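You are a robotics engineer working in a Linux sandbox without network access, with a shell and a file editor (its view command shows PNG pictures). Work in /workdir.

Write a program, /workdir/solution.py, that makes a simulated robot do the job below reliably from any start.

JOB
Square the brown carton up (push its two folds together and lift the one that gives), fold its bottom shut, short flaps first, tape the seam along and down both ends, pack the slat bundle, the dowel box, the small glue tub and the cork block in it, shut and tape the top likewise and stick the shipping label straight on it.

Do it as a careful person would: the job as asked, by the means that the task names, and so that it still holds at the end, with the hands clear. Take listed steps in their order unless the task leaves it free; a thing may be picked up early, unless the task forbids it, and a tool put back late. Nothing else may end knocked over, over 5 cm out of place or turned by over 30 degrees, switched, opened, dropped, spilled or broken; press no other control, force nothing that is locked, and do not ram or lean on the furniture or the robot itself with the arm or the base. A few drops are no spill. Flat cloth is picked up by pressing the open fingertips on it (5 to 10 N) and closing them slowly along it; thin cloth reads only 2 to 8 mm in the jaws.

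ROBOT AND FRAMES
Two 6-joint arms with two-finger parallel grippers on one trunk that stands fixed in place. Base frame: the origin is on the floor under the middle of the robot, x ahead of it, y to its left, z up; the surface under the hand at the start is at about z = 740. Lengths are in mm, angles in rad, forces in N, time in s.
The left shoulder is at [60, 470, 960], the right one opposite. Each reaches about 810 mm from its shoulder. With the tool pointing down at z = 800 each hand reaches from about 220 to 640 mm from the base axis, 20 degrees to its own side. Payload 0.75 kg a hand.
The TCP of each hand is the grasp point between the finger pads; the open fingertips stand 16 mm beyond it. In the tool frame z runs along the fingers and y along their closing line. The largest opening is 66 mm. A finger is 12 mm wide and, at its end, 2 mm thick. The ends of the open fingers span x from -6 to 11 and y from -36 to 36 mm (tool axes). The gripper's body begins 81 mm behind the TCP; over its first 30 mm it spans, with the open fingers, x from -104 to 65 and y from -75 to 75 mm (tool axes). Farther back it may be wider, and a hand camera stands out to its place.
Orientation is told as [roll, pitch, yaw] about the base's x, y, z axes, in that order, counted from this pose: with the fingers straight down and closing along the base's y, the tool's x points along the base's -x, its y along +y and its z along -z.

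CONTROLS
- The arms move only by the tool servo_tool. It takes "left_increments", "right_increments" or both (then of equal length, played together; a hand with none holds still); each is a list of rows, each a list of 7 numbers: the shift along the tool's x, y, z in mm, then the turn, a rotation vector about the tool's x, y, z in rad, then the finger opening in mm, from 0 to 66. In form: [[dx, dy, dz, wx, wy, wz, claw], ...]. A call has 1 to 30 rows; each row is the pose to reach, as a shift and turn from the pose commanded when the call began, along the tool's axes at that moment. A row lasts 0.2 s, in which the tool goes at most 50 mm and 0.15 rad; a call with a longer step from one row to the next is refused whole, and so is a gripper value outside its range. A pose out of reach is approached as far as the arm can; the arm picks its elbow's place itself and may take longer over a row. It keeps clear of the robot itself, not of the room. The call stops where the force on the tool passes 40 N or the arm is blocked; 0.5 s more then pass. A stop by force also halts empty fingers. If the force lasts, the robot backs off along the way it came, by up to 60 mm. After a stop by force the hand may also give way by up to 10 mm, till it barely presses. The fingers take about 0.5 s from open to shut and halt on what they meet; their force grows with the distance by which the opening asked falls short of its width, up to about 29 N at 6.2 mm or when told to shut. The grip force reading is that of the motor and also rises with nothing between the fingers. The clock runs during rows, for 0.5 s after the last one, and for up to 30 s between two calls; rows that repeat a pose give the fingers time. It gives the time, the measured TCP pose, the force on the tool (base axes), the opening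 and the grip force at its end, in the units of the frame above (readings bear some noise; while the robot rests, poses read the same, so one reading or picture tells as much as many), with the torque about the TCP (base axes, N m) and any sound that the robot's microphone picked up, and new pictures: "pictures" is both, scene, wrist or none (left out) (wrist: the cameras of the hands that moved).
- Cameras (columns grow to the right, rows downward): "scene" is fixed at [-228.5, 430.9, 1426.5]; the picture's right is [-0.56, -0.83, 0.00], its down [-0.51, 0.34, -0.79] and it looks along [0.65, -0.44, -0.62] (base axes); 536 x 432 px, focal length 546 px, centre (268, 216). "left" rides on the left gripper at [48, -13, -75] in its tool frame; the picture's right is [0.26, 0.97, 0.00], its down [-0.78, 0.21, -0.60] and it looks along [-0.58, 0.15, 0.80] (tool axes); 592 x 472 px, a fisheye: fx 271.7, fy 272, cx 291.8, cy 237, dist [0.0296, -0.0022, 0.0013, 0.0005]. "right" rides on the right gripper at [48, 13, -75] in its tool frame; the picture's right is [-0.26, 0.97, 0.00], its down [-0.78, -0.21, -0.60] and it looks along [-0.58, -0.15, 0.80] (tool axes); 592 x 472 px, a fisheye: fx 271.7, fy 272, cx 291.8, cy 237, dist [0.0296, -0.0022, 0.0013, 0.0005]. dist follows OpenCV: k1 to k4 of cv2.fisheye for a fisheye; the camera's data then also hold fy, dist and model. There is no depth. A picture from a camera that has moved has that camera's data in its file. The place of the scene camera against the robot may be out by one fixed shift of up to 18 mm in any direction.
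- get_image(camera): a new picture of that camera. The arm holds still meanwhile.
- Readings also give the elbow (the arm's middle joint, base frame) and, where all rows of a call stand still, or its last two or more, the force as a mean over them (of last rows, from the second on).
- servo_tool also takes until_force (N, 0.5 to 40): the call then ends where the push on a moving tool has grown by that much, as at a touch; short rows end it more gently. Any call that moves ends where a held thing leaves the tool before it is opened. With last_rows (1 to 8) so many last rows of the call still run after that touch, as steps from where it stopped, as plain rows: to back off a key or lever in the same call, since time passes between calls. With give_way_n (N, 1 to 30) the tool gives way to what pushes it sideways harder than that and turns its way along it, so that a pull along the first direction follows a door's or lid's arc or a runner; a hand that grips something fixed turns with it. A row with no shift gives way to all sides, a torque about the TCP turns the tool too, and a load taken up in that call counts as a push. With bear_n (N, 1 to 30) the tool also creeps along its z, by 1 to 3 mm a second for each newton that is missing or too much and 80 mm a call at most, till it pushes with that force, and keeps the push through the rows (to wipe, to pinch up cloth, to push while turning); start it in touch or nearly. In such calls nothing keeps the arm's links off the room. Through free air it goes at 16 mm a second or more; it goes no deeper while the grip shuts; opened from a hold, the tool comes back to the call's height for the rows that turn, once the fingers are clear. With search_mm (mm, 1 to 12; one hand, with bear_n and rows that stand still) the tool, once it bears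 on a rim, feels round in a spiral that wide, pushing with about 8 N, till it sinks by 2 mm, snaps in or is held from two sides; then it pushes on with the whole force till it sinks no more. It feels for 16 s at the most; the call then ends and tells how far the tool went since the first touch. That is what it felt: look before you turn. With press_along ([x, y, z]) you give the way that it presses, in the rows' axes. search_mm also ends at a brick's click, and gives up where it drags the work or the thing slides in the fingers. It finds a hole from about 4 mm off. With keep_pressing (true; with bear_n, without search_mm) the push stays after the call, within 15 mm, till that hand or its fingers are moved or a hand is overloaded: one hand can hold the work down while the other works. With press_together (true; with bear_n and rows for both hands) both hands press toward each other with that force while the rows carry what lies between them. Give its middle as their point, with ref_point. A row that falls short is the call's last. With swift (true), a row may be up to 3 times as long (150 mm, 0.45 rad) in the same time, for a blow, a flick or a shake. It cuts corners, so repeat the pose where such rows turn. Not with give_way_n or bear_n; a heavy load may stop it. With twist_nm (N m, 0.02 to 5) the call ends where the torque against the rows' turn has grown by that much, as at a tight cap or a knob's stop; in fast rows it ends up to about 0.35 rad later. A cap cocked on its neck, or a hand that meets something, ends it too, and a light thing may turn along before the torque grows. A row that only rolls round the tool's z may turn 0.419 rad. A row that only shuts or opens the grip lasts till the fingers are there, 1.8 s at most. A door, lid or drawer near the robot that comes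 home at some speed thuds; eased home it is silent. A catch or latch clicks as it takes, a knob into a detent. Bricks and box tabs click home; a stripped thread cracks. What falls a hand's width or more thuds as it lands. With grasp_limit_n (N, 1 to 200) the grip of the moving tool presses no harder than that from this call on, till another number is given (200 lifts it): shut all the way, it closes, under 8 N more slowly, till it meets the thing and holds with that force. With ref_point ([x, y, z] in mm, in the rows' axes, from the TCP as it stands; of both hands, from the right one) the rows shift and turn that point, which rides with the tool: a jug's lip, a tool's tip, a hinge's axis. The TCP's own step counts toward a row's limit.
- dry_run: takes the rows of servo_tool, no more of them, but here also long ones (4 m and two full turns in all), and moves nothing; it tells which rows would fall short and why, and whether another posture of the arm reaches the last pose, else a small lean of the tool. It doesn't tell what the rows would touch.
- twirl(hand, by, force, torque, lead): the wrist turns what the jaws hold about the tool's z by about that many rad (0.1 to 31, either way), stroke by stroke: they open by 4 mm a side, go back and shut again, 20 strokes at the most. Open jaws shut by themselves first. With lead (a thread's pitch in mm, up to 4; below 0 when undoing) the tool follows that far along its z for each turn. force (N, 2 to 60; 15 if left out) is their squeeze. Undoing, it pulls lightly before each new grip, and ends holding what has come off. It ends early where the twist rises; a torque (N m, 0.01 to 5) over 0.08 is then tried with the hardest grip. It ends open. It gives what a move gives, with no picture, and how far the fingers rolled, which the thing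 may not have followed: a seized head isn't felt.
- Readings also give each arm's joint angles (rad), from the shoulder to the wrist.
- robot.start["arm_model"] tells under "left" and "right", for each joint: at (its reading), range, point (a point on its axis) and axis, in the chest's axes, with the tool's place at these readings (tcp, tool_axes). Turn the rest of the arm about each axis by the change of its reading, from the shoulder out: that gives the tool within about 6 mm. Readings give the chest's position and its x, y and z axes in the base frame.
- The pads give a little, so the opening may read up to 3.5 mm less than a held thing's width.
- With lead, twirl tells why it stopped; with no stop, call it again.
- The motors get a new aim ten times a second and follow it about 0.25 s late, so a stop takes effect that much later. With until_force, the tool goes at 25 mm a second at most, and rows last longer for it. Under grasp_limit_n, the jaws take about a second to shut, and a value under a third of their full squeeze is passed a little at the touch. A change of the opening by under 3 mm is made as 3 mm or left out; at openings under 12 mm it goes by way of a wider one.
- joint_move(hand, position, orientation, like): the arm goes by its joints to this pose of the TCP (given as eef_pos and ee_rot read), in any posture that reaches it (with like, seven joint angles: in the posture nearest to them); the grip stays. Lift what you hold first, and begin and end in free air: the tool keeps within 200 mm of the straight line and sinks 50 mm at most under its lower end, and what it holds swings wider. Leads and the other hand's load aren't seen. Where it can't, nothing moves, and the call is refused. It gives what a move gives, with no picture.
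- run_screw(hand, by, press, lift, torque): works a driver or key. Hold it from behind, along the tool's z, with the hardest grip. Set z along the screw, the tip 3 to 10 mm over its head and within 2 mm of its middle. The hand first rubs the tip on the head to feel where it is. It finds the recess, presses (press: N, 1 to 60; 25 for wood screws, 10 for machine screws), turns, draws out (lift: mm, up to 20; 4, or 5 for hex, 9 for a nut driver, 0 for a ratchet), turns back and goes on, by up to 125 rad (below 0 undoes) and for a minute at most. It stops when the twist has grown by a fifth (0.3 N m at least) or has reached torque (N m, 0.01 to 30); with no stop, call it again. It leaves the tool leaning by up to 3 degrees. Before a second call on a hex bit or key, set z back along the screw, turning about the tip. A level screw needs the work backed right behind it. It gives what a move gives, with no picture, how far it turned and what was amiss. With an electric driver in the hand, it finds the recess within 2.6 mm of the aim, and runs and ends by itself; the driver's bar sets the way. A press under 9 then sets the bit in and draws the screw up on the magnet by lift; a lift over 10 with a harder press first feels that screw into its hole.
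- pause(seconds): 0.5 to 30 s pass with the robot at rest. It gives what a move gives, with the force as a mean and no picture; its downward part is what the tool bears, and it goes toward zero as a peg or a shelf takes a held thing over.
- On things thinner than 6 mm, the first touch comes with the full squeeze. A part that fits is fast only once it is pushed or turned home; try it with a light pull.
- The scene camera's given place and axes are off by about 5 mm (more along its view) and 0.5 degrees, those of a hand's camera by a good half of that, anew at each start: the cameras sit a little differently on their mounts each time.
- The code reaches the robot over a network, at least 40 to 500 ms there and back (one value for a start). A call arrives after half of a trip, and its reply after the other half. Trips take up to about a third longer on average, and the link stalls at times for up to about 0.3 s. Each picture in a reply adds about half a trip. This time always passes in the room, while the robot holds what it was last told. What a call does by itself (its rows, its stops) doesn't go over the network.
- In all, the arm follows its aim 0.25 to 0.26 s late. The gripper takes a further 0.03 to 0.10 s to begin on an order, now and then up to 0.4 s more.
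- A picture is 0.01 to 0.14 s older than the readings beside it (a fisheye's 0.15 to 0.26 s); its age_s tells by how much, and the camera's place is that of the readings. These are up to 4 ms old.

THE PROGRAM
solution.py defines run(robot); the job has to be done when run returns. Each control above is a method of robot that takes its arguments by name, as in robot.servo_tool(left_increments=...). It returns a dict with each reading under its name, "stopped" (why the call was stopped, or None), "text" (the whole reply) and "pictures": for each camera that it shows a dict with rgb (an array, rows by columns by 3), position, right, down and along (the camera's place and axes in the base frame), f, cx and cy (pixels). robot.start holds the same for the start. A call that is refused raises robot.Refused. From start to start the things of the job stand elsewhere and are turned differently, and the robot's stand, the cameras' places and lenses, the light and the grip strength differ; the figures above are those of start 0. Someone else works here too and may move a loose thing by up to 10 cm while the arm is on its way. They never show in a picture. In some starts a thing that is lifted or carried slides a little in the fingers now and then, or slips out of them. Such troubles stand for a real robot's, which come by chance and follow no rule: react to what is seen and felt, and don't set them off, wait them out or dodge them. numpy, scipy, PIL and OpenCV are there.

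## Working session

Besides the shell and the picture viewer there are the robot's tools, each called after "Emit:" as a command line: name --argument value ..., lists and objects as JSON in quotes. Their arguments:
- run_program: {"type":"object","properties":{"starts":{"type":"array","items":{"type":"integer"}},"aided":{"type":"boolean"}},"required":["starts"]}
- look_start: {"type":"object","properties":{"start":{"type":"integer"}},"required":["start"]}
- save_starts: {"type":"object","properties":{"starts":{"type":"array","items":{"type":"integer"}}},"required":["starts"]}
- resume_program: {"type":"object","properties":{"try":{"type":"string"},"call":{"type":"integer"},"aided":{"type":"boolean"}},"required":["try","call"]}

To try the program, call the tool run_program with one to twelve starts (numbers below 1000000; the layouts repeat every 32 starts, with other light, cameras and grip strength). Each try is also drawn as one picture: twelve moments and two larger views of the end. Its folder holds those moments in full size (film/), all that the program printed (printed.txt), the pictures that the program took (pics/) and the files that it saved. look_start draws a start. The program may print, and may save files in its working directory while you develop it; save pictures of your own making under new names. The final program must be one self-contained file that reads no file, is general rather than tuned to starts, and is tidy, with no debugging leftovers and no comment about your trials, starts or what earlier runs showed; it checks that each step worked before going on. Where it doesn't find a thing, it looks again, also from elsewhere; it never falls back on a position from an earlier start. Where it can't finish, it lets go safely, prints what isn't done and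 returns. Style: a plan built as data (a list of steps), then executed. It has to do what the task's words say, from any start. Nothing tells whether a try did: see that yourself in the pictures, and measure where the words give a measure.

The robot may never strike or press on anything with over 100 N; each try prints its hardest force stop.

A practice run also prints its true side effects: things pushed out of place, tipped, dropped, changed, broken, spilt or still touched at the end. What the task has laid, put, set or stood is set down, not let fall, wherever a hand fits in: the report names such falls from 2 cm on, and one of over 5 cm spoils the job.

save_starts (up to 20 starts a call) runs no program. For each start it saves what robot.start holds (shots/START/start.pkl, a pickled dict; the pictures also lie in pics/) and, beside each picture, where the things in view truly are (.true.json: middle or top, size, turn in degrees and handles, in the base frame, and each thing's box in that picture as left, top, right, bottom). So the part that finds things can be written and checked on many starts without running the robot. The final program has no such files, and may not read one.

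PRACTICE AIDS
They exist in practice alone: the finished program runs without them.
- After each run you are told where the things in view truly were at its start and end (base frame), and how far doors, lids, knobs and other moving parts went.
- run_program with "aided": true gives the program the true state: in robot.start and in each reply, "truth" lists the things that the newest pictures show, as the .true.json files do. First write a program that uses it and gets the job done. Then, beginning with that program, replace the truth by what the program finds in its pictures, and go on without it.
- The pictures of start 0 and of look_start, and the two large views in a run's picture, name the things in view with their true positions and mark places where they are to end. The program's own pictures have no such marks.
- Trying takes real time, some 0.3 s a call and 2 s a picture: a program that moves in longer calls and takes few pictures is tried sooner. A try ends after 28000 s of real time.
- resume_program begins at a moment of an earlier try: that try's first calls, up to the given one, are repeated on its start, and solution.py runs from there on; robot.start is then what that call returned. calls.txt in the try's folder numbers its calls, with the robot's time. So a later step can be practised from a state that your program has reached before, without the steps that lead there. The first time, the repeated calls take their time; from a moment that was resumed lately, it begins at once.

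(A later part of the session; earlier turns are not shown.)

```bash
cd /workdir && cat src/a_geom.py src/b_robot.py src/c_view.py
```

```text
"""Squares up, tapes, packs, shuts and labels a carton with two arms.

Lengths are in mm and all poses are 4 x 4 matrices in the robot's base frame.
"""
import itertools
import re

import cv2
import numpy as np
from scipy.optimize import least_squares

X, Y, Z = np.eye(3)
DOWN = np.diag([-1.0, 1.0, -1.0])


class Failure(Exception):
    """A step cannot be completed."""


class Refusal(Failure):
    """The robot did not accept a call."""


class Slip(Failure):
    """What a hand held has left it."""


# ---------------------------------------------------------------- geometry

def vec(*a):
    return np.array(a, float)


def norm(v):
    return np.linalg.norm(v, axis=-1)


def unit(v):
    v = np.asarray(v, float)
    return v / np.maximum(norm(v), 1e-12)[..., None]


def wrap(a, period=2 * np.pi):
    return (a + period / 2) % period - period / 2


def cosd(a):
    return np.cos(np.radians(a))


def sind(a):
    return np.sin(np.radians(a))


def from_rotvec(w):
    return cv2.Rodrigues(np.asarray(w, float))[0]


def rotvec(R):
    return cv2.Rodrigues(np.ascontiguousarray(R[:3, :3]))[0].ravel()


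def rot(axis, degrees):
    return from_rotvec(unit(axis) * np.radians(degrees))


def pose(p=(0, 0, 0), R=np.eye(3)):
    T = np.eye(4)
    T[:3, :3], T[:3, 3] = R, p
    return T


def shift(*p):
    return pose(np.hstack(p))


def turn(axis, degrees, about=(0, 0, 0)):
    R = rot(axis, degrees)
    return pose(about - R @ about, R)


def nudge(x):
    """A small motion: three shifts in mm and three turns in degrees."""
    return pose(x[:3], from_rotvec(np.radians(x[3:6])))


def inv(T):
    return pose(-T[:3, :3].T @ T[:3, 3], T[:3, :3].T)


def apply(T, P):
    return np.asarray(P, float) @ T[:3, :3].T + T[:3, 3]


def blend(A, B, t):
    w = rotvec(A[:3, :3].T @ B[:3, :3])
    return pose(A[:3, 3] + t * (B[:3, 3] - A[:3, 3]), A[:3, :3] @ from_rotvec(w * t))


def gap(A, B):
    """Distance and angle (degrees) between two poses."""
    return norm(A[:3, 3] - B[:3, 3]), np.degrees(norm(rotvec(inv(A) @ B)))


def axes(z, x=None, y=None):
    """The rotation with this z axis whose x (or y) axis is nearest to the one given."""
    z = unit(z)
    y = unit(np.cross(z, x)) if y is None else unit(np.cross(z, np.cross(y, z)))
    return np.c_[np.cross(y, z), y, z]


def heading(v):
    return np.degrees(np.arctan2(v[1], v[0]))


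def planar(x, y, yaw, z=0.0):
    return pose((x, y, z), rot(Z, yaw))


def padded(lists):
    """The lists, brought to one length by repeating their last entries."""
    lists = list(map(list, lists))
    return [entries + entries[-1:] * (max(map(len, lists)) - len(entries)) for entries in lists]


# ---------------------------------------------------------------- robot

TIP = 16.0


def tip_at(p, R):
    """The tool pose that puts the fingertips' midpoint at p."""
    return pose(p, R) @ shift(0, 0, -TIP)


class Arm:
    """Kinematics, calibration and the commanded and measured state of one arm."""

    JOINTS = [0, 1, 3, 4, 5, 6]
    SAG = vec(0.7, 0.15, 0.165, 0.7, 0.45, 3.0)  # degrees per N m
    FRICTION = vec(0.29, 0.15, 0.34, 0.11, 0.03, 0.22)  # degrees
    LOAD_FRICTION = vec(0, 0.075, 0.035, 0, 0.15, 0)  # degrees per N m

    def __init__(self, name, start):
        self.name, self.side = name, 1 if name == "left" else -1
        model = start["arm_model"][name]
        at, points, dirs, self.limits = (np.array(model[k], float)[self.JOINTS]
                                         for k in ("at", "point", "axis", "range"))
        self.shoulder = points[1] + np.round(start["chest position"])
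        upper = points[2] - points[1]
        self.upper, self.fore = norm(upper), norm(points[4] - points[2])
        self.hand = norm(model["tcp"] - points[4])
        self.crank = np.arctan2(upper @ np.cross(dirs[1], Z), upper[2]) - at[1]
        s = np.sign(dirs[0, 2])
        self.signs = vec(s, 1, 1, s, 1, s)
        self.offset = np.zeros(6)
        self.trim = np.zeros(6)
        self.read(start)
        self.mount = inv(self.reading) @ camera_pose(start["pictures"][name])
        self.mount_error = np.eye(4)
        self.load, self.cargo = (0.0, vec(0, 0, 0)), np.zeros((0, 4))
        self.opening = float(np.clip(self.width, 0, 66))
        self.resync()

    def read(self, reply):
        get = lambda key: np.array(reply[f"{self.name}_{key}"], float)
        roll, pitch, yaw = np.degrees(get("ee_rot"))
        self.reading = pose(get("eef_pos"), rot(Z, yaw) @ rot(Y, pitch) @ rot(X, roll) @ DOWN)
        self.joints = get("joint angles")[self.JOINTS]
        self.force, self.torque = get("contact_force"), get("ft_torque")
        self.width, self.squeeze = float(get("width")), float(get("gripper_force"))

    def resync(self):
        """Takes the place where the arm is as the place where it is meant to be."""
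        self.q, self.aim = self.joints + self.offset, self.now
        self.trim, self.drag, self.sent = np.zeros(6), np.zeros(6), self.q
        self.command, self.synced = self.reading, False
        self.push = np.zeros(3)

    def motor_pose(self, q):
        """The pose to ask for so that, sagging and dragging, the joints come to q."""
        T, points, dirs = self.chain(q)
        masses = ((1, 0.8, 0.3 * points[1] + 0.7 * points[2]), (2, 0.73, 0.37 * points[2] + 0.63 * points[4]),
                  (5, 0.7, apply(T, (-10, 0, -110))), (5, self.load[0], apply(T, self.load[1])))
        weight = np.zeros(6)
        for last, kg, centre in masses:
            lever = (centre - points)[:last + 1]
            weight[:last + 1] += 0.00981 * kg * (lever[:, 0] * dirs[:last + 1, 1] - lever[:, 1] * dirs[:last + 1, 0])
        weight -= 0.001 * (np.cross(apply(T, Z * TIP) - points, self.push) * dirs).sum(1)
        q = q + self.trim
        self.drag, self.sent = np.clip(self.drag + (q - self.sent) / 0.001, -1, 1), q
        friction = (self.FRICTION + self.LOAD_FRICTION * abs(weight)) * self.drag
        return self.fk(q - self.offset + np.radians(friction - self.SAG * weight))

    def corrected(self, reading, joints, offset):
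        return self.fk(joints + offset) @ inv(self.fk(joints)) @ reading

    @property
    def now(self):
        return self.corrected(self.reading, self.joints, self.offset)

    def chain(self, q):
        """The tool pose, a point on each joint's axis and these axes."""
        R, p, points, dirs = np.eye(3), self.shoulder, [], []
        links = (0 * Z, self.upper * vec(np.sin(self.crank), 0, np.cos(self.crank)),
                 0 * Z, self.fore * Z, 0 * Z, self.hand * Z)
        for angle, sign, about_z, link in zip(q * self.signs, self.signs, (1, 0, 0, 1, 0, 1), links):
            c, s = np.cos(angle), np.sin(angle)
            points.append(p)
            dirs.append(R[:, 1 + about_z] * sign)
            R = R @ (((c, -s, 0), (s, c, 0), (0, 0, 1)) if about_z else ((c, 0, s), (0, 1, 0), (-s, 0, c)))
            p = p + R @ link
        return pose(p, R), np.array(points), np.array(dirs)

    def fk(self, q):
        return self.chain(q)[0]

    def jacobian(self, q):
        T, points, dirs = self.chain(q)
        return T, np.r_[np.cross(dirs, T[:3, 3] - points).T, dirs.T]

    def slack(self, q):
        """How far (rad) the nearest joint is from its limit."""
        return min((q - self.offset - self.limits[:, 0]).min(), (self.limits[:, 1] - q + self.offset).min())

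    def postures(self, T):
        """All joint angles within the limits that reach this pose."""
        w = T[:3, 3] - T[:3, 2] * self.hand - self.shoulder
        c = (w @ w - self.upper ** 2 - self.fore ** 2) / (2 * self.upper * self.fore)
        if abs(c) > 1:
            return []
        bend, waist = np.arccos(c), np.arctan2(w[1], w[0])
        lean = np.arctan2(np.hypot(w[0], w[1]), w[2]) - np.arctan2(self.fore * np.sin(bend), self.upper + self.fore * c)
        M = (from_rotvec(Z * waist) @ from_rotvec(Y * (lean + bend))).T @ T[:3, :3]
        a, b, d = np.arctan2(M[1, 2], M[0, 2]), np.arccos(np.clip(M[2, 2], -1, 1)), np.arctan2(M[2, 1], -M[2, 0])
        found = [vec(waist, lean - self.crank, bend + self.crank, *wrist) * self.signs
                 for wrist in ((a, b, d), (wrap(a + np.pi), -b, wrap(d + np.pi)))]
        return [q for q in found if self.slack(q) > 0]

    def follow(self, T, q):
        """The joint angles for a pose close to that of q."""
        weights = vec(1, 1, 1, 200, 200, 200)
        for _ in range(30):
            at, J = self.jacobian(q)
            miss = np.r_[T[:3, 3] - at[:3, 3], rotvec(T[:3, :3] @ at[:3, :3].T)] * weights
            if norm(miss) < 0.2:
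                break
            J = J * weights[:, None]
            q = q + np.linalg.solve(J.T @ J + 30 * np.eye(6), J.T @ miss)
        if norm(miss) > 3 or self.slack(q) < 0:
            raise Failure(f"the {self.name} hand cannot reach {T[:3, 3].round()} {q.round(2)}")
        return q

    def line(self, q, T, steps):
        qs, start = [q], self.fk(q)
        for t in steps:
            qs.append(self.follow(blend(start, T, t), qs[-1]))
        return qs


class Robot:
    """Moves both arms to true poses and takes pictures whose cameras are placed truly."""

    def __init__(self, link):
        self.link, self.heard = link, ""
        self.left, self.right = Arm("left", link.start), Arm("right", link.start)
        self.arms = (self.left, self.right)
        self.scene_pose = camera_pose(link.start["pictures"]["scene"])

    def other(self, arm):
        return self.right if arm is self.left else self.left

    def call(self, control, **arguments):
        try:
            reply = getattr(self.link, control)(**arguments)
        except self.link.Refused as refusal:
            raise Refusal(str(refusal)) from refusal
        self.heard += "".join(line for line in reply["text"].splitlines() if line.startswith("heard"))
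        if "left_eef_pos" in reply:
            for arm in self.arms:
                arm.read(reply)
        return reply

    def look(self, arm=None):
        name = arm.name if arm else "scene"
        picture = self.call("get_image", camera=name)["pictures"][name]
        if arm is None:
            return View(picture, self.scene_pose)
        return View(picture, arm.corrected(camera_pose(picture), arm.joints, arm.offset) @ arm.mount_error, arm)

    def stop_of(self, reply):
        """Raises if a call was stopped, unless only a flap left the gap between the fingers of an empty hand."""
        stopped = reply["stopped"] or ("out of reach" if "out of reach" in reply["text"] else "")
        if stopped and not any(f"({arm.name} hand): the held thing" in stopped for arm in self.arms if not arm.load[0]):
            for arm in self.arms:
                arm.resync()
            raise (Slip if "the held thing" in stopped else Failure)(stopped)
        return stopped

    def jump(self, arm, q):
        """Moves by an absolute order, after which the commanded pose is known exactly."""
        arm.trim = np.zeros(6)
        T = arm.motor_pose(q)
        R = T[:3, :3] @ DOWN
        angles = vec(np.arctan2(R[2, 1], R[2, 2]), -np.arcsin(R[2, 0]), np.arctan2(R[1, 0], R[0, 0]))
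        reply = self.call("joint_move", hand=arm.name, position=T[:3, 3].tolist(), orientation=angles.tolist(),
                          like=np.insert(q, 2, 0).tolist())
        arm.command, arm.q, arm.aim, arm.synced = T, q, arm.fk(q), True
        if self.stop_of(reply):
            self.sync(self.other(arm), arm)

    def sync(self, *arms):
        """Restores the commanded poses, which a stop has changed."""
        for arm in arms:
            try:
                self.jump(arm, arm.q)
            except Refusal:
                arm.command, arm.synced = arm.reading, True

    def play(self, tracks, **options):
        """Runs rows of (joint angles, opening, push) for one or both arms."""
        tracks = dict(zip(tracks, padded(tracks.values())))
        self.sync(*(arm for arm in tracks if not arm.synced))
        while any(tracks.values()):
            arguments, ends, done = dict(options), {}, 30
            for arm, rows in tracks.items():
                increments = arguments[arm.name + "_increments"] = []
                for arm.q, arm.opening, arm.push in rows[:done]:
                    ends[arm] = arm.motor_pose(arm.q)
                    step = inv(arm.command) @ ends[arm]
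                    increments.append([*step[:3, 3].tolist(), *rotvec(step).tolist(), float(arm.opening)])
            reply = self.call("servo_tool", **arguments)
            for arm in tracks:
                arm.command, arm.aim = ends[arm], arm.fk(arm.q)
            if self.stop_of(reply):
                row = re.search(r"row (\d+)", reply["stopped"])
                done = max(min(int(row[1]) if row else done, len(increments)) - 1, 0)
                for arm, rows in tracks.items():
                    arm.q, arm.opening, arm.push = rows[done]
                self.sync(*self.arms)
            tracks = {arm: rows[done:] for arm, rows in tracks.items()}

    def move(self, paths, step=30.0, hold=0, **options):
        """Moves along straight lines through waypoints: a pose, an opening, a push (N) or a tuple of these."""
        tracks = {arm: [(arm.q, arm.opening, arm.push)] for arm in paths}
        for waypoints in zip(*padded(paths.values())):
            legs, n = {}, 1
            for arm, waypoint in zip(paths, waypoints):
                q, opening, push = tracks[arm][-1]
                goal = [opening, push, arm.fk(q)]
                for part in waypoint if isinstance(waypoint, tuple) else (waypoint,):
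                    goal[np.ndim(part)] = part
                lengths = vec(*gap(arm.fk(q), goal[2]), norm(goal[1] - push)) / (step, min(6.0, step / 2), 3)
                legs[arm], n = goal, max(n, int(np.ceil(lengths.max() - 0.05)))
            while True:
                steps = np.arange(1, n + 1) / n
                qs = {arm: arm.line(tracks[arm][-1][0], goal[2], steps) for arm, goal in legs.items()}
                if n > 100 or max(abs(np.diff(q, axis=0)).max() for q in qs.values()) < 0.2:
                    break
                n *= 2
            for arm, (opening, push, _) in legs.items():
                before = tracks[arm][-1][2]
                tracks[arm] += [(q, opening, before + t * (push - before)) for q, t in zip(qs[arm][1:], steps)]
        return self.play({arm: rows[1:] + rows[-1:] * hold for arm, rows in tracks.items()}, **options)

    def go(self, arm, *waypoints, **options):
        return self.move({arm: waypoints}, **options)

    def swing(self, routes, hold=0, step=34.0):
        """Moves by the joints through lists of joint angles."""
        tracks = {}
        for arm, route in routes.items():
            rows, q = [], arm.q
            for goal in route:
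                samples = [arm.fk(q + (goal - q) * t) for t in np.linspace(0, 1, 11)]
                worst = np.max([gap(a, b) for a, b in zip(samples, samples[1:])], axis=0) * 10
                n = int(max(worst[0] / step, worst[1] / 6.0, abs(goal - q).max() / 0.14)) + 1
                rows += [(q + (goal - q) * i / n, arm.opening, arm.push) for i in range(1, n + 1)]
                q = goal
            tracks[arm] = rows + rows[-1:] * hold
        return self.play(tracks)

    def settle(self, *arms, within=1.5):
        """Trims the commands until the soft joints hold the tools where they are meant to be."""
        for _ in range(4):
            off = [arm for arm in arms if max(gap(arm.now, arm.aim) / vec(1, 0.7)) > within]
            if not off:
                break
            for arm in off:
                miss = arm.q - arm.follow(arm.now, arm.q)
                arm.trim = np.clip(arm.trim + miss, -0.06, 0.06)
            self.play({arm: [(arm.q, arm.opening, arm.push)] * 2 for arm in off})


# ---------------------------------------------------------------- cameras

def camera_pose(picture):
    R = np.c_[picture["right"], picture["down"], picture["along"]]
    return pose(picture["position"], from_rotvec(rotvec(R)))


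class View:
    """A picture together with its camera's lens and pose."""

    def __init__(self, picture, T, arm=None):
        self.rgb, self.T, self.arm = np.asarray(picture["rgb"], np.uint8), T, arm
        self.focal = vec(picture["f"], picture.get("fy", picture["f"]))
        self.centre = vec(picture["cx"], picture["cy"]) - 0.5
        self.fisheye = np.r_[picture["dist"][::-1], 1] if picture.get("model") == "fisheye" else None
        if arm:
            self.reading, self.joints = camera_pose(picture), arm.joints

    @property
    def eye(self):
        return self.T[:3, 3]

    def project(self, P):
        q = (np.asarray(P, float) - self.eye) @ self.T[:3, :3]
        if self.fisheye is None:
            scale = 1 / np.maximum(q[..., 2], 1e-3)
        else:
            r = norm(q[..., :2]) + 1e-9
            angle = np.arctan2(r, q[..., 2])
            scale = angle * np.polyval(self.fisheye, angle ** 2) / r
        return self.centre + self.focal * q[..., :2] * scale[..., None]

    def own_rays(self, uv):
        xy = (np.asarray(uv, float) - self.centre) / self.focal
        r = norm(xy)[..., None] + 1e-9
        angle = np.arctan(r)
        if self.fisheye is not None:
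            for _ in range(8):
                angle = r / np.polyval(self.fisheye, angle ** 2)
        return np.concatenate([xy / r * np.sin(angle), np.cos(angle)], -1)

    def rays(self, uv):
        return self.own_rays(uv) @ self.T[:3, :3].T

    def on_plane(self, uv, z):
        v = self.rays(uv)
        return self.eye + v * ((z - self.eye[2]) / v[..., 2])[..., None]

    def features(self):
        """Rays (camera axes) and descriptors of corners away from the dark robot."""
        dark = (cv2.GaussianBlur(self.rgb, (0, 0), 1).max(2) < 70).astype(np.uint8)
        dark = cv2.dilate(cv2.morphologyEx(dark, cv2.MORPH_OPEN, np.ones((7, 7))), np.ones((13, 13)))
        sift = cv2.SIFT_create(nfeatures=900, contrastThreshold=0.015)
        spots, codes = sift.detectAndCompute(cv2.cvtColor(self.rgb, cv2.COLOR_RGB2GRAY), 1 - dark)
        fine = [i for i, spot in enumerate(spots) if spot.size < 9]
        if len(fine) < 2:
            return np.eye(3), np.zeros((3, 128))
        uv = np.array([spots[i].pt for i in fine]) - 0.25
        return self.own_rays(uv), np.sqrt(codes[fine] / codes[fine].sum(1, keepdims=True))


def match_views(views):
    """Pairs of rays that see the same corner, with the numbers of their views."""
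    features = [view.features() for view in views]
    pairs = []
    for i, (rays_i, codes_i) in enumerate(features):
        for j, (rays_j, codes_j) in enumerate(features[:i]):
            likeness = codes_i @ codes_j.T
            best = likeness.argmax(1)
            second, first = np.partition(likeness, -2, axis=1)[:, -2:].T
            mutual = likeness.argmax(0)[best] == np.arange(len(best))
            good = mutual & (1 - first < 0.5 * (1 - second)) & (first > 0.93)
            pairs += [(i, j, *a, *b) for a, b in zip(rays_i[good], rays_j[best[good]])]
    pairs = np.reshape(pairs, (-1, 8))
    return pairs[:, 0].astype(int), pairs[:, 1].astype(int), pairs[:, 2:5], pairs[:, 5:]


def calibrate(robot, views):
    """Finds joint offsets and camera mounts that make the views agree; gives the count of matches."""
    first, second, rays_a, rays_b = match_views(views)
    spread = np.r_[np.tile([1, 1, 1, 3, 2, 3, 2, 2, 4, 0.25, 0.25, 0.25], 2), 12, 12, 12, 0.5, 0.5, 0.5]

    def place(view, x):
        if view.arm is None:
            return robot.scene_pose @ nudge(x[24:])
        y = x[:12] if view.arm is robot.left else x[12:24]
        return view.arm.corrected(view.reading, view.joints, np.radians(y[:6])) @ nudge(y[6:])

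    def misses(x):
        T = np.array([place(view, x) for view in views])
        a = np.einsum("nij,nj->ni", T[first, :3, :3], rays_a)
        b = np.einsum("nij,nj->ni", T[second, :3, :3], rays_b)
        base = T[first, :3, 3] - T[second, :3, 3]
        na, nb = np.cross(base, a), np.cross(base, b)
        return 272 * (na * b).sum(1) / np.sqrt((na ** 2 + nb ** 2).sum(1) + 1)

    x = np.zeros(len(spread))
    for scale in (20, 10, 5, 3, 2, 1.2, 0.8, 0.6, 0.5, 0.5, 0.5, 0.5):
        miss = misses(x)
        J = np.array([misses(x + 0.01 * e) - miss for e in np.eye(len(x))]).T / 0.01
        JW = J.T / (scale ** 2 + miss ** 2) / 4
        x -= np.linalg.solve(JW @ J + np.diag(spread ** -2.0), JW @ miss + x / spread ** 2)
    agreed = abs(misses(x)) < 0.8
    for view, T in [(view, place(view, x)) for view in views]:
        view.T = T
    robot.scene_pose = robot.scene_pose @ nudge(x[24:])
    for arm, y in zip(robot.arms, (x[:12], x[12:24])):
        arm.q = arm.q - arm.offset + np.radians(y[:6])
        arm.offset, arm.mount_error, arm.aim, arm.sent = np.radians(y[:6]), nudge(y[6:]), arm.fk(arm.q), arm.q
    seen = np.bincount(np.r_[first[agreed], second[agreed]], minlength=len(views))
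    print("cal", x.round(2), seen, np.median(abs(miss)))  #dev
    return min(sum(n for n, view in zip(seen, views) if view.arm is arm) for arm in robot.arms)
```

```bash
cd /workdir && cat src/d_plan.py src/e_things.py
```

```text
# ---------------------------------------------------------------- planning

HOME = vec(0.15, -0.26, 2.0, 0, 1.2, 0.14)
TABLE = 740.0
PLATFORM = (shift(0, 0, 735), vec(370, 1400, 200))
TABLE_TOP = (shift(700, 0, TABLE - 50), vec(1050, 2400, 100))


class Solids:
    """A set of boxes, each given as the pose of its middle and its size."""

    def __init__(self, boxes):
        boxes = [PLATFORM, TABLE_TOP, *boxes]
        self.T = np.array([inv(T) for T, _ in boxes])
        self.half = np.array([size for _, size in boxes])[:, None] / 2

    def distance(self, balls, aloft=False):
        """The least distance from the balls to the boxes; aloft leaves out the platform and the table."""
        out = abs(balls[:, :3] @ self.T[:, :3, :3].transpose(0, 2, 1) + self.T[:, None, :3, 3]) - self.half
        return (norm(np.maximum(out, 0)) + np.minimum(out.max(2), 0) - balls[:, 3])[2 * aloft:].min()


def ball_distance(a, b):
    return (norm(a[:, None, :3] - b[:, :3]) - a[:, None, 3] - b[:, 3]).min()


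HAND_BALLS = np.array([(x, y, z, 12) for x, z in ((-15, -93), (15, -93), (-20, -112), (20, -112))
                       for y in (-64, -42, -20, 0, 20, 42, 64)]
                      + [(x, y, z, 21) for x, z in ((-77, -112), (-92, -117)) for y in (-7, 7)]
                      + [(-48, 0, -126, 20), (52, 9, -78, 15), (52, -9, -78, 15), (40, 0, -96, 18)]
                      + [(0, 0, z, 34) for z in (-125, -160, -200)], float)
FINGER_BALLS = np.array([(x * (5 + 0.13 * d), y * (1 + 0.185 * d), TIP - d, 1 + 0.185 * min(d, 70))
                         for d in (3, 9, 17, 27, 40, 56, 78) for x in (-1, 1) for y in (-1, 1)])


def arm_balls(arm, q, opening):
    """Balls that fill the arm: first those of the fingers, then those of all the rest."""
    T, points, _ = arm.chain(q)
    balls = np.r_[FINGER_BALLS + np.outer(np.sign(FINGER_BALLS[:, 1]), (0, opening / 2, 0, 0)), HAND_BALLS]
    balls[:, :3] = apply(T, balls[:, :3])
    links = np.r_[np.linspace(points[4], points[2], 8)[1:], np.linspace(points[2], points[1], 6)[1:4]]
    return np.r_[balls, np.c_[links, [34] * 5 + [42] * 5]]


def loaded_balls(arm, q, opening):
    return np.r_[arm_balls(arm, q, opening), np.c_[apply(arm.fk(q), arm.cargo[:, :3]), arm.cargo[:, 3]]]


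def ease(arm, q):
    """How far a posture is from joint limits and singularities, on the scale of a clearance in mm."""
    return min(120 * arm.slack(q) - 4, 60 * abs(q[4]) - 8, 50 * q[2] - 8)


def continued(arm, q, T, depth=3):
    """The posture that a straight move from q to the pose ends in, if there is one."""
    ends = [end for end in arm.postures(T) if end[4] * q[4] > 0 and ease(arm, end) > 0]
    if not ends or abs(ends[0] - q).max() < 0.7:
        return ends[0] if ends else None
    halfway = continued(arm, q, blend(arm.fk(q), T, 0.5), depth - 1) if depth else None
    return None if halfway is None else continued(arm, halfway, T, depth - 1)


def rate(arm, path, scenes):
    """The best margin with which the arm can follow these waypoints, and its postures on the way."""
    best = (-np.inf, None)
    for q in arm.postures(path[0][0]):
        qs = [q]
        while len(qs) < len(path) and qs[-1] is not None:
            qs.append(continued(arm, qs[-1], path[len(qs)][0]))
        if qs[-1] is not None:
            margins = [(ease(arm, q), scene.distance(arm_balls(arm, q, 0)[len(FINGER_BALLS):]))
                       for q, scene in zip(qs, itertools.cycle(scenes))]
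            best = max(best, (np.min(margins) + 0.02 * np.min(margins, 0).sum(), qs), key=lambda b: b[0])
    return best


def choose(options, scenes, beside=None, enough=20.0):
    """Picks one of its paths for each arm; earlier paths win if their margin is enough.

    Gives the margin and {arm: (path, postures)}. An arm that stays where it is may be named as beside.
    """
    ranked = []
    for arm, paths in options.items():
        rated = [(*rate(arm, path, scenes), path) for path in paths]
        rated = [(min(m, enough) - 2 * i / len(paths), path, qs) for i, (m, qs, path) in enumerate(rated) if qs]
        ranked.append([(m, path, qs, [loaded_balls(arm, q, w[1]) for q, w in zip(qs, path)])
                       for m, path, qs in sorted(rated, key=lambda r: -r[0])[:12]])
    best = (-np.inf, None)
    for combination in sorted(itertools.product(*ranked), key=lambda c: sorted(-r[0] for r in c)[::-1]):
        margin, tracks = min(r[0] for r in combination), [r[3] for r in combination]
        if margin <= best[0]:
            break
        if beside:
            tracks.append([loaded_balls(beside, beside.q, beside.width)])
        if len(tracks) > 1:
            margin = min(margin, min(map(ball_distance, *padded(tracks))) - 8)
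        if margin > best[0]:
            best = (margin, {arm: r[1:3] for arm, r in zip(options, combination)})
    return best


def route(robot, arm, goal, scene, attempt):
    """Postures by way of which the arm and its cargo get to the goal without touching anything."""
    other = robot.other(arm)
    others = loaded_balls(other, other.q, other.width)

    def clearance(q):
        balls = loaded_balls(arm, q, arm.width)
        return min(scene.distance(balls), ball_distance(balls, others) - 8)

    ends = [(q, clearance(q) - 1) for q in (arm.q, goal)]

    def free(a, b):
        steps = np.linspace(a, b, int(abs(b - a).max() / 0.04) + 2)
        return all(clearance(q) > min(20, *(c + 15 * abs(q - end).max() for end, c in ends))
                   for q in (*steps[3::6], *steps))

    def length(via):
        return abs(np.diff([arm.q, *via, goal], axis=0) * (2, 2, 2, 1, 1, 0.5)).max(1).sum()

    def stopover(t, size):
        q = arm.q + (goal - arm.q) * t + size * dice.normal((0, -0.3, -0.1, 0, 0, 0), 0.3)
        q[4] = np.copysign(max(abs(q[4]), 0.35), goal[4] if goal[4] * arm.q[4] > 0 else q[4])
        return np.clip(q, arm.limits[:, 0] + 0.2, arm.limits[:, 1] - 0.2)

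    if attempt == 0 and free(arm.q, goal):
        return [goal]
    dice = np.random.default_rng(attempt)
    detours = [[stopover(t, size) for t in ts]
               for size in dice.uniform(0.2, 1.8, 250) + 0.2 * attempt for ts in ([dice.uniform(size=6)], [0, 1])]
    for via in sorted(detours, key=length):
        if all(map(free, [arm.q, *via], [*via, goal])):
            return [*via, goal]
    raise Refusal("no free way")


def travel(robot, arm, goal, scene):
    """Takes the arm through free air to a posture; wrist flips are left to the joint control."""
    for attempt in range(4):
        try:
            for q in route(robot, arm, goal, scene, attempt):
                if q[4] * arm.q[4] < 0:
                    steps = np.linspace(arm.q, q, 40)
                    straight = steps[abs(steps[:, 4]) < 0.35]
                    robot.swing({arm: straight[:1]})
                    robot.jump(arm, straight[-1])
                robot.swing({arm: [q]})
            return
        except Refusal:
            continue
    raise Failure(f"the {arm.name} arm finds no free way")


# ---------------------------------------------------------------- things

LENGTH, WIDTH, HEIGHT, FLAP, BOARD = 220.0, 150.0, 91.0, 75.0, 3.5
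ROLLER = vec(141.5, -51, 0)
GUN_HOLD = pose((-44, -17, 3), axes(vec(1, 0, -1), y=-Y))
GUN_BALLS = np.array([(35 + 32 * cosd(a), 8 + 32 * sind(a), 0, 32) for a in range(0, 360, 60)]
                     + [(138, -48, 0, 26), (120, -25, 0, 28), (85, -25, 0, 36)])
SIZES = dict(slat=vec(140, 46, 30), dowel=vec(85, 52, 34), tub=vec(55, 55, 34), cork=vec(90, 50, 28))
SHAPES = dict(gun=[((67, 0, 0), (174, 126, 58)), ((-88, -17, 0), (131, 22, 28))],
              label=[((0, 14, -37), (120, 146, 76))], leaflet=[((0, 0, 0), (10, 420, 300))])
WEIGHTS = dict(slat=0.1, dowel=0.08, tub=0.08, cork=0.04, gun=0.42)
SQUEEZES = dict(slat=25, dowel=10, tub=10, cork=10, gun=200)


def boxes_of(name, T):
    """The boxes that a thing at this pose fills."""
    return [(T @ shift(*middle), vec(*size)) for middle, size in SHAPES.get(name) or [((0, 0, 0), SIZES[name])]]


def box_balls(size):
    """Balls that roughly fill a box."""
    radius = size.min() / 2
    rows = [np.linspace(radius - side / 2, side / 2 - radius, int(side / radius)) for side in size]
    return np.array([(*p, radius + 2) for p in itertools.product(*rows)])


class Carton:
    """The carton's middle (x along its length, z toward the end being worked on) and the angles of its creases."""

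    def __init__(self, T, corner=2.0, flaps=np.zeros(8)):
        self.T, self.corner, self.flaps = T, corner, np.array(flaps, float)

    def changed(self, **state):
        return Carton(**{**vars(self), **state})

    def folded(self, short, back=0, front=0):
        return self.changed(flaps=np.r_[back, short, front, short, self.flaps[4:]])

    def turned_over(self):
        """The same carton, told from its other end."""
        return Carton(self.T @ turn(X, 180), 180 - self.corner, self.flaps[[6, 5, 4, 7, 2, 1, 0, 3]])

    def turned_round(self):
        """The same carton, told with its x axis the other way."""
        return Carton(self.T @ turn(Z, 180), self.corner, self.flaps[[2, 3, 0, 1, 6, 7, 4, 5]])

    def walls(self):
        """For each wall the middle of its inner face, with y pointing outward, and its length."""
        along, across = LENGTH / 2 * X, WIDTH / 2 * vec(cosd(self.corner), sind(self.corner), 0)
        corners = [along + across, along - across, -along - across, -along + across]
        return [(self.T @ pose((a + b) / 2, axes(Z, x=b - a)), norm(b - a))
                for a, b in zip(np.roll(corners, 1, 0), corners)]

    def hinge(self, i):
        """The middle of an upper flap's crease, with the axes of its wall."""
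        return self.walls()[i][0] @ shift(0, BOARD / 2, HEIGHT / 2 - BOARD * (i % 2))

    def boxes(self):
        """The four walls, the four upper flaps and the four lower flaps."""
        walls, flaps = [], ([], [])
        for i, (T, length) in enumerate(self.walls()):
            middle, height = T @ shift(0, BOARD / 2, 0), HEIGHT - 2 * BOARD * (i % 2)
            walls.append((middle, vec(length, BOARD, height)))
            for end, up in enumerate((1, -1)):
                hinge = middle @ pose(Z * up * height / 2, rot(X, up * self.flaps[4 * end + i]))
                flaps[end].append((hinge @ shift(0, 0, up * FLAP / 2), vec(length - 6, BOARD, FLAP)))
        return walls + flaps[0] + flaps[1]
```

```bash
cd /workdir && cat src/f_moves.py src/h_job.py
```

```text
# ---------------------------------------------------------------- hand poses

PACK_LEAN = 25


def attitude(tilt=0.0, lean=0.0, roll=0.0):
    """A hand from above, tilted toward +y, and leaning toward its camera so that the pads' edges lead."""
    return rot(X, -tilt) @ rot(Z, roll) @ DOWN @ rot(Y, -lean)


def finger_at(p, R, side, opening, edge=0.0):
    """The tool pose that puts the tip of the finger on that side at p."""
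    return pose(p, R) @ shift(-edge, -np.sign(R[:, 1] @ side) * opening / 2, -TIP)


def on_flap(carton, i, angle, radius, along, R, opening, off=0.0):
    """The waypoint at which the outer fingertip holds a flap at this angle against its crease."""
    hinge, face = carton.hinge(i), rot(X, angle)
    edge = np.interp(face[:, 1] @ R[:, 0], (-0.1, 0.1), (9, -6))
    T = hinge @ finger_at(face @ (along, BOARD / 2 + off, radius), R, Y, opening, edge)
    force = 0.0 if off else (450, 300)[i % 2] / radius * np.clip((angle - carton.flaps[i]) / 25, 0, 1)
    return T, opening, -force * hinge[:3, :3] @ face[:, 1]


def raised(waypoint, height):
    return (shift(0, 0, height) @ waypoint[0], *waypoint[1:])


def backed(waypoint, distance):
    return waypoint[0] @ shift(0, 0, -distance), waypoint[1], 0 * Z


def short_flap_paths(carton, i, angles):
    paths = []
    for spin, roll in itertools.product((0, 20, -20), (0, 180)):
        def at(angle, off=0.0):
            tilt, normal = np.interp(angle, (0, 45), (22, 28)), rot(X, angle)[:, 1]
            R = rot(normal, np.interp(angle, (0, 60), (spin, 0))) @ attitude(tilt, 7, roll)
            return on_flap(carton, i, angle, 58, 0, R, 28.0, off)

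        paths.append([raised(at(angles[0], 9), 25), at(angles[0], 8), *map(at, angles)])
    return paths


def lever_paths(carton, i):
    """Astride a long flap, one fingertip folds the near short flap down; then the hand tips the long flap over it."""
    paths, side, rest = [], 1 - i, carton.flaps[3]
    for leans in ((30, 44), (38, 44)) if i == 0 else ((30, 30), (22, 22), (36, 38)):
        def at(angle, inward, tilt, opening, off=0.0):
            radial, normal = vec(sind(angle), 0, cosd(angle)), vec(-cosd(angle), 0, sind(angle))
            tip = vec(-LENGTH / 2 - 2, -inward, -BOARD) + 36 * radial + (2 + off) * normal
            force = 0.0 if off else 8 * np.clip((angle - rest) / 25, 0, 1)
            R = attitude(-tilt, np.interp(tilt, (0, 44), leans), 90 * i)
            return carton.hinge(i) @ finger_at(tip * (side, 1, 1), R, -Y, opening, 9), opening, -force * Z

        paths.append([raised(at(rest, 22, 0, 44.0, 6), height) for height in (80, 40)]
                     + [at(rest, 12, 0, 26.0, 8), *(at(angle, 12, 0, 26.0) for angle in np.linspace(rest, 94, 4)),
                        at(94, 11, 10, 16.0), at(94, 9, 25, 12.0), at(94, 8, 44 + i, 12.0)])
    return paths


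def front_flap_paths(carton, angles):
    """Ways to fold the front flap right opposite the other hand, so that the carton does not turn."""
    return [[raised(on_flap(carton, 2, angles[0], 54, 66, R, 0.0, 14), height) for height in (20, 0)]
            + [on_flap(carton, 2, angle, 54 - aside, 66 - aside, R, 0.0)
               for angle, aside in zip(angles, np.interp(angles, (50, 90), (0, 18)))]
            for R in (attitude(10, 48, -60), attitude(25, 45, -60), attitude(10, 55, -80), attitude(10, 42, -45))]


def back_flap_paths(carton, angles):
    """Ways to fold the back flap that end with a fingertip on either side of the seam."""
    paths = []
    for first, last in itertools.product((0, 20, -20, 35, -35), (0, -20)):
        def at(angle, off=0.0):
            spin, tilt = np.interp(angle, (20, 80), (first, last)), np.interp(angle, (0, 45, 90), (22, 30, 22))
            return on_flap(carton, 0, angle, 60, -70, rot(rot(X, angle)[:, 1], spin) @ attitude(tilt), 30.0, off=off)

        hold = carton.T @ tip_at((-74, 0, HEIGHT / 2 + 5), attitude(0, 30))
        paths.append([raised(at(angles[0], 12), 30), at(angles[0], 10), *map(at, angles),
                      (hold, 32.0, -9 * Z), (hold, 32.0, -18 * Z)])
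    return paths


def pin_paths(carton):
    """Ways for closed fingers to pin the shut carton to the table, beside the tape's track."""
    return [[(carton.T @ finger_at((-15, 60, HEIGHT / 2 + height), rot(Z, side) @ attitude(0, 44), Y, 0, 9),
              0.0, -force * Z) for height, force in ((30, 0), (2, 0), (2, 16))] for side in (-90, -70, -110, -50)]


def gun_paths(T):
    holds = [T @ turn(Z, yaw, GUN_HOLD[:3, 3]) @ GUN_HOLD for yaw in (0, 4, -4, 8, -8, 12, -12)]
    return [[(shift(0, 0, height) @ hold, 44.0) for height in (110, 30, 0)] for hold in holds]


def roller_at(carton, x, z, tilt, push_x=0.0, push_z=0.0):
    """The waypoint that puts the gun's roller at this place in the plane of the seam."""
    gun = pose((x, 0, z), axes(-Y, x=vec(sind(tilt), 0, -cosd(tilt)))) @ shift(-ROLLER)
    return carton.T @ gun @ turn(Y, -1.8, GUN_HOLD[:3, 3]) @ GUN_HOLD, 0.0, carton.T[:3, :3] @ (push_x, 0, push_z)


def pinch_paths(cartons):
    """Ways to carry the carton through these poses by one of its long flaps."""
    paths = []
    for spin, i, side in itertools.product((0, 20, -20, 35, -35, 45, -45), (0, 2), (1, -1)):
        hold = pose((0.6 * spin, 0, FLAP - 20), rot(Y, spin) @ axes(-Z, y=side * Y))
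        poses = [carton.hinge(i) @ turn(X, carton.flaps[i]) @ hold for carton in cartons]
        paths.append([(poses[0] @ shift(0, 0, -62), 32.0), *((T, 0.0) for T in poses),
                      (poses[-1] @ shift(0, 0, -70), 32.0)])
    return paths


def squeeze_path(cartons, side, opening, slant, roll=None):
    """Fingertips on a long wall while the carton turns over. They grip only when square to it: then they roll along."""
    path = []
    for n, carton in enumerate(cartons):
        stage, out = min(n, len(cartons) - 1 - n), side * carton.T[:3, 1]
        way = slant[0] * Z + slant[1] * np.cross(out, Z)
        if roll is None:
            R = axes(-out - way, x=Z)
        else:
            R = axes(-out - way * (stage < 2), x=carton.T[:3, 2]) @ rot(Z, roll)
        tip = apply(carton.T, -30 * Z) + out * (WIDTH / 2 + BOARD + 1) + (16 * out + 25 * Z) * (stage == 0)
        path.append((tip_at(tip - R[:, 0] * 9 * (roll is None), R), opening, -13.0 * (stage > 0) * out))
    return path


def top_hold(name, lean, offset=0.0):
    """The tool pose, in an item's axes, that holds it by its sides."""
    return tip_at((offset, 0, SIZES[name][2] / 2 - 15), attitude(0, lean))


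def grasp_paths(name, T, lean, offset=0.0):
    """Ways down to an item; the hand may come a little askew, since the item then turns into the grip."""
    paths = []
    skews = sorted(itertools.product((0, 8, -8, 16, -16), (0, 10, -10)), key=lambda skew: np.hypot(*skew))
    for (tilt, yaw), side in itertools.product(skews, range(0, 360, 30 if name == "tub" else 180)):
        hold = T @ turn(Z, side) @ pose((offset, 0, 0), rot(Z, yaw) @ rot(X, tilt)) @ top_hold(name, lean)
        paths.append([(shift(0, 0, height) @ hold, 66.0) for height in (75, 28, 0)])
    return paths


def stow_path(carton, name, column, row, below, offset):
    """The way into the carton: a long item enters end first, and the hand's rail tilts clear of the short flap."""
    path = []
    for height in (175 - below, 130, 100, 80, 55, 25, 0):
        pitch = np.interp(height, (50, 100), (0, 30)) * (name == "slat")
        inward = 0.25 * pitch or np.interp(height + below, (70, 150), (0, row))
        rest = BOARD * 1.5 - HEIGHT / 2 + below + SIZES[name][2] / 2
        spot = carton.T @ shift(column, inward - row, rest + 5 + height) @ turn(Y, -column / 5.5) @ turn(Z, -90)
        path.append((spot @ top_hold(name, PACK_LEAN - pitch, offset), 0.0))
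    return path


# ---------------------------------------------------------------- steps

WORK_PLACE = planar(392, -65, -33)
PACK_PLACE = planar(388, 28, -26)


def reach(job, options, cartons=(), without=None, enough=20.0):
    """Chooses a path for each arm and takes the hands to their first waypoints."""
    robot = job.robot
    idle = [arm for arm in robot.arms if arm not in options]
    scenes = [job.scene(carton, without) for carton in cartons or [job.carton]]
    margin, picks = choose(options, scenes, *idle, enough=enough)
    print("  pick", round(margin, 1), picks and {a.name: ([i for i, p in enumerate(options[a]) if p is v[0]], v[1][0]) for a, v in picks.items()})  #dev
    if margin < float(os.environ.get('EX', -2)): explain(options, scenes, *idle)  #dev
    if margin < -2:
        raise Failure("the hands cannot get there")
    for arm, (path, postures) in picks.items():
        if arm.opening != path[0][1]:
            robot.go(arm, path[0][1])
        travel(robot, arm, postures[0], job.scene(job.carton))
    robot.settle(*picks, within=3)
    return {arm: path for arm, (path, _) in picks.items()}


def park(job, *arms):
    for arm in arms:
        travel(job.robot, arm, HOME, job.scene(job.carton))


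def part(paths, first, last=None):
    return {arm: path[first:last] for arm, path in paths.items()}


def withdraw(robot, arm, distance=60):
    """Ends a push and draws the hand back, as far as the arm easily can."""
    poses = (arm.aim @ shift(0, 0, -d) for d in np.linspace(distance, 8, 8))
    robot.go(arm, 0 * Z, next((T for T in poses if continued(arm, arm.q, T) is not None), arm.aim), step=15)


def carry(job, poses):
    """Pinches a long flap with the hand that is better placed and takes the carton through these poses."""
    robot = job.robot
    cartons = [job.carton.changed(T=T) for T in (job.carton.T, job.carton.T, *poses, poses[-1])]
    paths = pinch_paths(cartons[1:-1])
    arm = max(robot.arms, key=lambda arm: choose({arm: paths}, list(map(job.scene, cartons)))[0])
    park(job, robot.other(arm))
    path = reach(job, {arm: paths}, cartons)[arm]
    robot.go(arm, path[1][0], step=15, hold=2)
    robot.go(arm, 0.0, hold=4)
    robot.go(arm, *path[2:-1], step=12, hold=2)
    robot.settle(arm)
    robot.go(arm, path[-1][1], hold=3)
    robot.go(arm, path[-1])
    job.observe(cartons[-1])


def slide_to_work(job):
    goal = shift(0, 0, job.carton.T[2, 3]) @ WORK_PLACE
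    carry(job, [blend(job.carton.T, goal, t) for t in (0.5, 1)])


def fold_short_flaps(job):
    """Creases both short flaps; the right hand stays on the far one."""
    robot, carton = job.robot, job.carton.changed(corner=90)
    left, right = robot.arms
    angles = np.linspace(0, 93, 9)
    options = {left: short_flap_paths(carton, 3, angles), right: short_flap_paths(carton, 1, angles)}
    paths = reach(job, options, [carton.folded(angle) for angle in (0, 0, *angles)])
    robot.move(paths, step=7)
    robot.call("pause", seconds=15)
    robot.go(left, *paths[left][-2:-5:-1], (paths[left][-5][0], 0 * Z), backed(paths[left][-5], 40), step=10)
    job.observe(carton.changed(flaps=np.r_[0, 94, 0, 55, carton.flaps[4:]]))


def lever(job, i):
    """Tips a long flap over the short ones with the left hand; gives a function that takes the hand away again."""
    robot, carton, left = job.robot, job.carton, job.robot.left
    cartons = [carton.folded(90, *(angle, -5)[::1 - i]) for angle in [0] * 7 + [35] * 3]
    path = reach(job, {left: lever_paths(carton, i)}, cartons)[left]
    robot.go(left, *path, step=6, hold=2)
    rel(job, 'lever', left, robot.right)  #dev

    def leave():
        moved = job.carton.hinge(i) @ inv(carton.hinge(i))
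        robot.go(left, *((moved @ T, opening, 0 * Z) for T, opening, _ in path[-2:-5:-1] + path[2::-1]), step=8)

    return leave


def tuck_front_flap(job):
    """Bends the front flap a little over the far short flap, which would else rise into its way."""
    leave = lever(job, 2)
    job.robot.call("pause", seconds=15)
    job.observe(job.carton.folded(94, 0, 38))
    leave()
    job.observe(job.carton.changed(flaps=np.r_[0, 94, 12, 66, job.carton.flaps[4:]]))


def fold_front_flap(job):
    robot, angles = job.robot, np.linspace(job.carton.flaps[2], 90, 10)
    left, right = robot.arms
    leave = lever(job, 0)
    withdraw(robot, right, 40)
    carton = job.observe(job.carton.folded(88, 33, angles[0]))
    cartons = [carton.folded(90, 35, angle) for angle in (0, 0, *angles)]
    path = reach(job, {right: front_flap_paths(carton, angles)}, cartons)[right]
    robot.move({right: path, left: [left.push - push * (1, 1, 0) for _, _, push in path]}, step=7)
    robot.go(right, -22 * Z)
    if job.observe(carton.folded(90, 35, 90)).flaps[2] < 80:
        raise Failure("the front flap does not go down")
    leave()
    job.observe(job.carton.folded(90, 10, 90))


def fold_back_flap(job):
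    robot, carton, angles = job.robot, job.carton.folded(90), np.linspace(0, 90, 10)
    left, right = robot.arms
    paths = reach(job, {left: back_flap_paths(carton, angles)}, [carton.folded(90, a, 90) for a in (0, 0, *angles, 90, 90)])
    paths[right] = [right.push - push * (1, 1, 0) for _, _, push in paths[left]]
    robot.move(paths, step=7, hold=2)
    rel(job, 'back', left, right)  #dev
    withdraw(robot, right)
    job.observe(carton.folded(90, 90, 90))


def pick(job, arm, name, ways, hold):
    """Takes a thing up; ways gives the paths down to it, and hold is the tool's pose in the thing's axes."""
    robot = job.robot
    for _ in range(6):
        T = job.locate(name)
        path = reach(job, {arm: ways(T)}, without=name, enough=10)[arm]
        seen = job.locate(name)
        if max(gap(seen, T) / vec(15, 6)) > 1:
            continue
        high, low, grasp = (seen @ inv(T) @ waypoint[0] for waypoint in path)
        for waypoint in (low, grasp):
            robot.go(arm, waypoint, step=12, hold=2)
            robot.settle(arm)
        robot.go(arm, 0.0, hold=6, grasp_limit_n=SQUEEZES[name])
        st('grip', arm)  #dev
        job.hold(arm, name, inv(hold))
        try:
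            if arm.width > 12:
                robot.go(arm, low, high, step=10)
                return
        except Slip:
            job.locate(name); st('slip', arm)  #dev
        job.let_go(arm, path[0][1])
        robot.go(arm, high)
    raise Failure(f"the {name} does not stay in the hand")


def set_down(job, arm, paths, opening=66.0):
    """Lowers what the hand holds along one of these paths, lets go of it and returns the way it came."""
    robot = job.robot
    path = reach(job, {arm: [[(T, 0.0) for T, _ in path] for path in paths]}, enough=10)[arm]
    robot.go(arm, *path[1:-1], step=15, hold=2)
    robot.settle(arm)
    robot.go(arm, path[-1], step=6, hold=2)
    st('down', arm); job.peek(job.held[arm][0])  #dev
    job.let_go(arm, opening)
    robot.go(arm, *(T for T, _ in path[-2::-1]), step=15, grasp_limit_n=200)


def take_gun(job):
    job.gun_place = job.locate("gun")
    pick(job, job.robot.right, "gun", gun_paths, GUN_HOLD)


def tape_seam(job):
    """Tapes up the far wall, along the seam and down the near wall; the tape is heard as it unrolls and is cut."""
    robot, carton = job.robot, job.carton
    left, right = robot.arms

    def stroke(*places):
        robot.heard = ""
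        robot.go(right, *(roller_at(carton, *place) for place in places), step=5, hold=3)
        if not right.push.any():
            robot.settle(right, within=3)
        'DRY' in globals() or print(places[-1], ((right.now - right.aim)[:3, 3] @ carton.T[:3, :3]).round(), right.width, robot.heard)  #dev
        return robot.heard

    outline = [(145, -10, -2), (130, 70, 0), (35, 59, 10)]
    reach(job, {right: [[roller_at(carton, *place) for place in outline]]})
    for force in (11, 15, 19):
        stroke((126, -10, -2), (126, -10, -2, -force))
        if "rip" in stroke((126, 42, -2, -force)):
            break
        stroke((145, 42, -2), (145, -10, -2))
    else:
        raise Failure("the tape does not stick")
    stroke((128, 42, -2), (132, 70, 0))
    stroke((107, 68, 8))
    stroke((107, 59, 8), (107, 59, 8, 0, -14))
    stroke((35, 59, 10, 0, -14))
    withdraw(robot, left)
    robot.move(reach(job, {left: pin_paths(carton)}), step=8)
    rel(job, 'pin', left, right)  #dev
    stroke((-111, 59, 12, 0, -14))
    stroke((-111, 59, 12), (-113, 65, 12), (-134, 64, 45))
    stroke((-134, 46, 62))
    stroke((-126, 46, 62, 8))
    stroke((-126, 0, 62, 8))
    if not any("snap" in stroke((-126, 0, tilt, force)) for tilt, force in ((46, 8), (40, 10), (34, 13))):
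        raise Failure("the tape is not cut")
    robot.go(right, *(roller_at(carton, *place) for place in ((-150, 0, 40), (-145, 85, 36), (60, 120, 10))), step=12)
    rel(job, 'end', left, right)  #dev


def return_gun(job):
    robot = job.robot
    left, right = robot.arms
    withdraw(robot, left)
    park(job, left)
    set_down(job, right, gun_paths(job.gun_place), 44.0)
    job.locate("gun")
    park(job, right)


def turn_over(job):
    robot, carton = job.robot, job.observe()
    left, right = robot.arms
    air = planar(420, 0, -24, TABLE + 220)
    goal = shift(0, 0, TABLE + 49) @ PACK_PLACE @ turn(Y, 180)
    ways = []
    for sense in (1, -1):
        poses = [carton.T, carton.T, blend(shift(0, 0, 40) @ carton.T, air, 0.2),
                 *(air @ turn(Y, sense * angle, -30 * Z) for angle in range(0, 181, 30)), shift(0, 0, 50) @ goal, goal, goal]
        cartons = [carton.changed(T=T) for T in poses]
        options = {left: [squeeze_path(cartons, 1, 0.0, (0.7, aside)) for aside in (0, 0.3, -0.3)],
                   right: [squeeze_path(cartons, -1, 32.0, slant, -sense * roll)
                           for slant in ((0.08, 0.04), (0.12, 0), (0.09, 0.1)) for roll in (90, 105, 120, 75, -90)]}
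        ways.append((choose(options, list(map(job.scene, cartons)))[0], options, cartons))
    _, options, cartons = max(ways, key=lambda way: way[0])
    paths = reach(job, options, cartons, enough=12)
    robot.move({arm: [path[1][0], *np.linspace(0 * Z, path[1][2], 8)] for arm, path in paths.items()}, step=6, hold=2)
    robot.move(part(paths, 2, -1), step=10, hold=2)
    robot.move({arm: [*np.linspace(arm.push, 0 * Z, 8), path[-1]] for arm, path in paths.items()}, step=8)
    job.observe(cartons[-1].turned_over().turned_round())


def bring_near(job, name, offset):
    """Moves an item that cannot be taken the way it is packed to a free spot where it can."""
    arm, T = job.robot.left, job.locate(name)
    scene = job.scene(job.carton, without=name)

    def margin(T, lean, offset=0.0, count=None):
        return choose({arm: grasp_paths(name, T, lean, offset)[:count]}, [scene], enough=8)[0]

    def room(T):
        balls = box_balls(SIZES[name])
        return scene.distance(np.c_[apply(T, balls[:, :3]), balls[:, 3]], aloft=True)

    if margin(T, PACK_LEAN, offset) < 0:
        lean = max((35, 43, 50, 12), key=lambda lean: margin(T, lean))
        spots = [planar(*spot, T[2, 3]) for spot in itertools.product((380, 430, 480), range(220, 620, 60), range(0, 180, 45))]
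        spot = max(sorted(spots, key=room)[-30:], key=lambda T: min(room(T) - 20, margin(T, lean, 0, 2), margin(T, PACK_LEAN, offset, 2)))
        pick(job, arm, name, lambda T: grasp_paths(name, T, lean), top_hold(name, lean))
        set_down(job, arm, grasp_paths(name, shift(0, 0, 2) @ spot, lean)[:2])


def pack(job, name, column, row, below, offset):
    left, right = job.robot.arms
    park(job, right)
    bring_near(job, name, offset)
    pick(job, left, name, lambda T: grasp_paths(name, T, PACK_LEAN, offset), top_hold(name, PACK_LEAN, offset))
    job.carton = Carton(job.observe().T, 90)
    set_down(job, left, [stow_path(job.carton, name, column, row, below, offset)], min(left.width + 14, 66.0))
    job.peek(name)  #dev
    del job.things[name]
```

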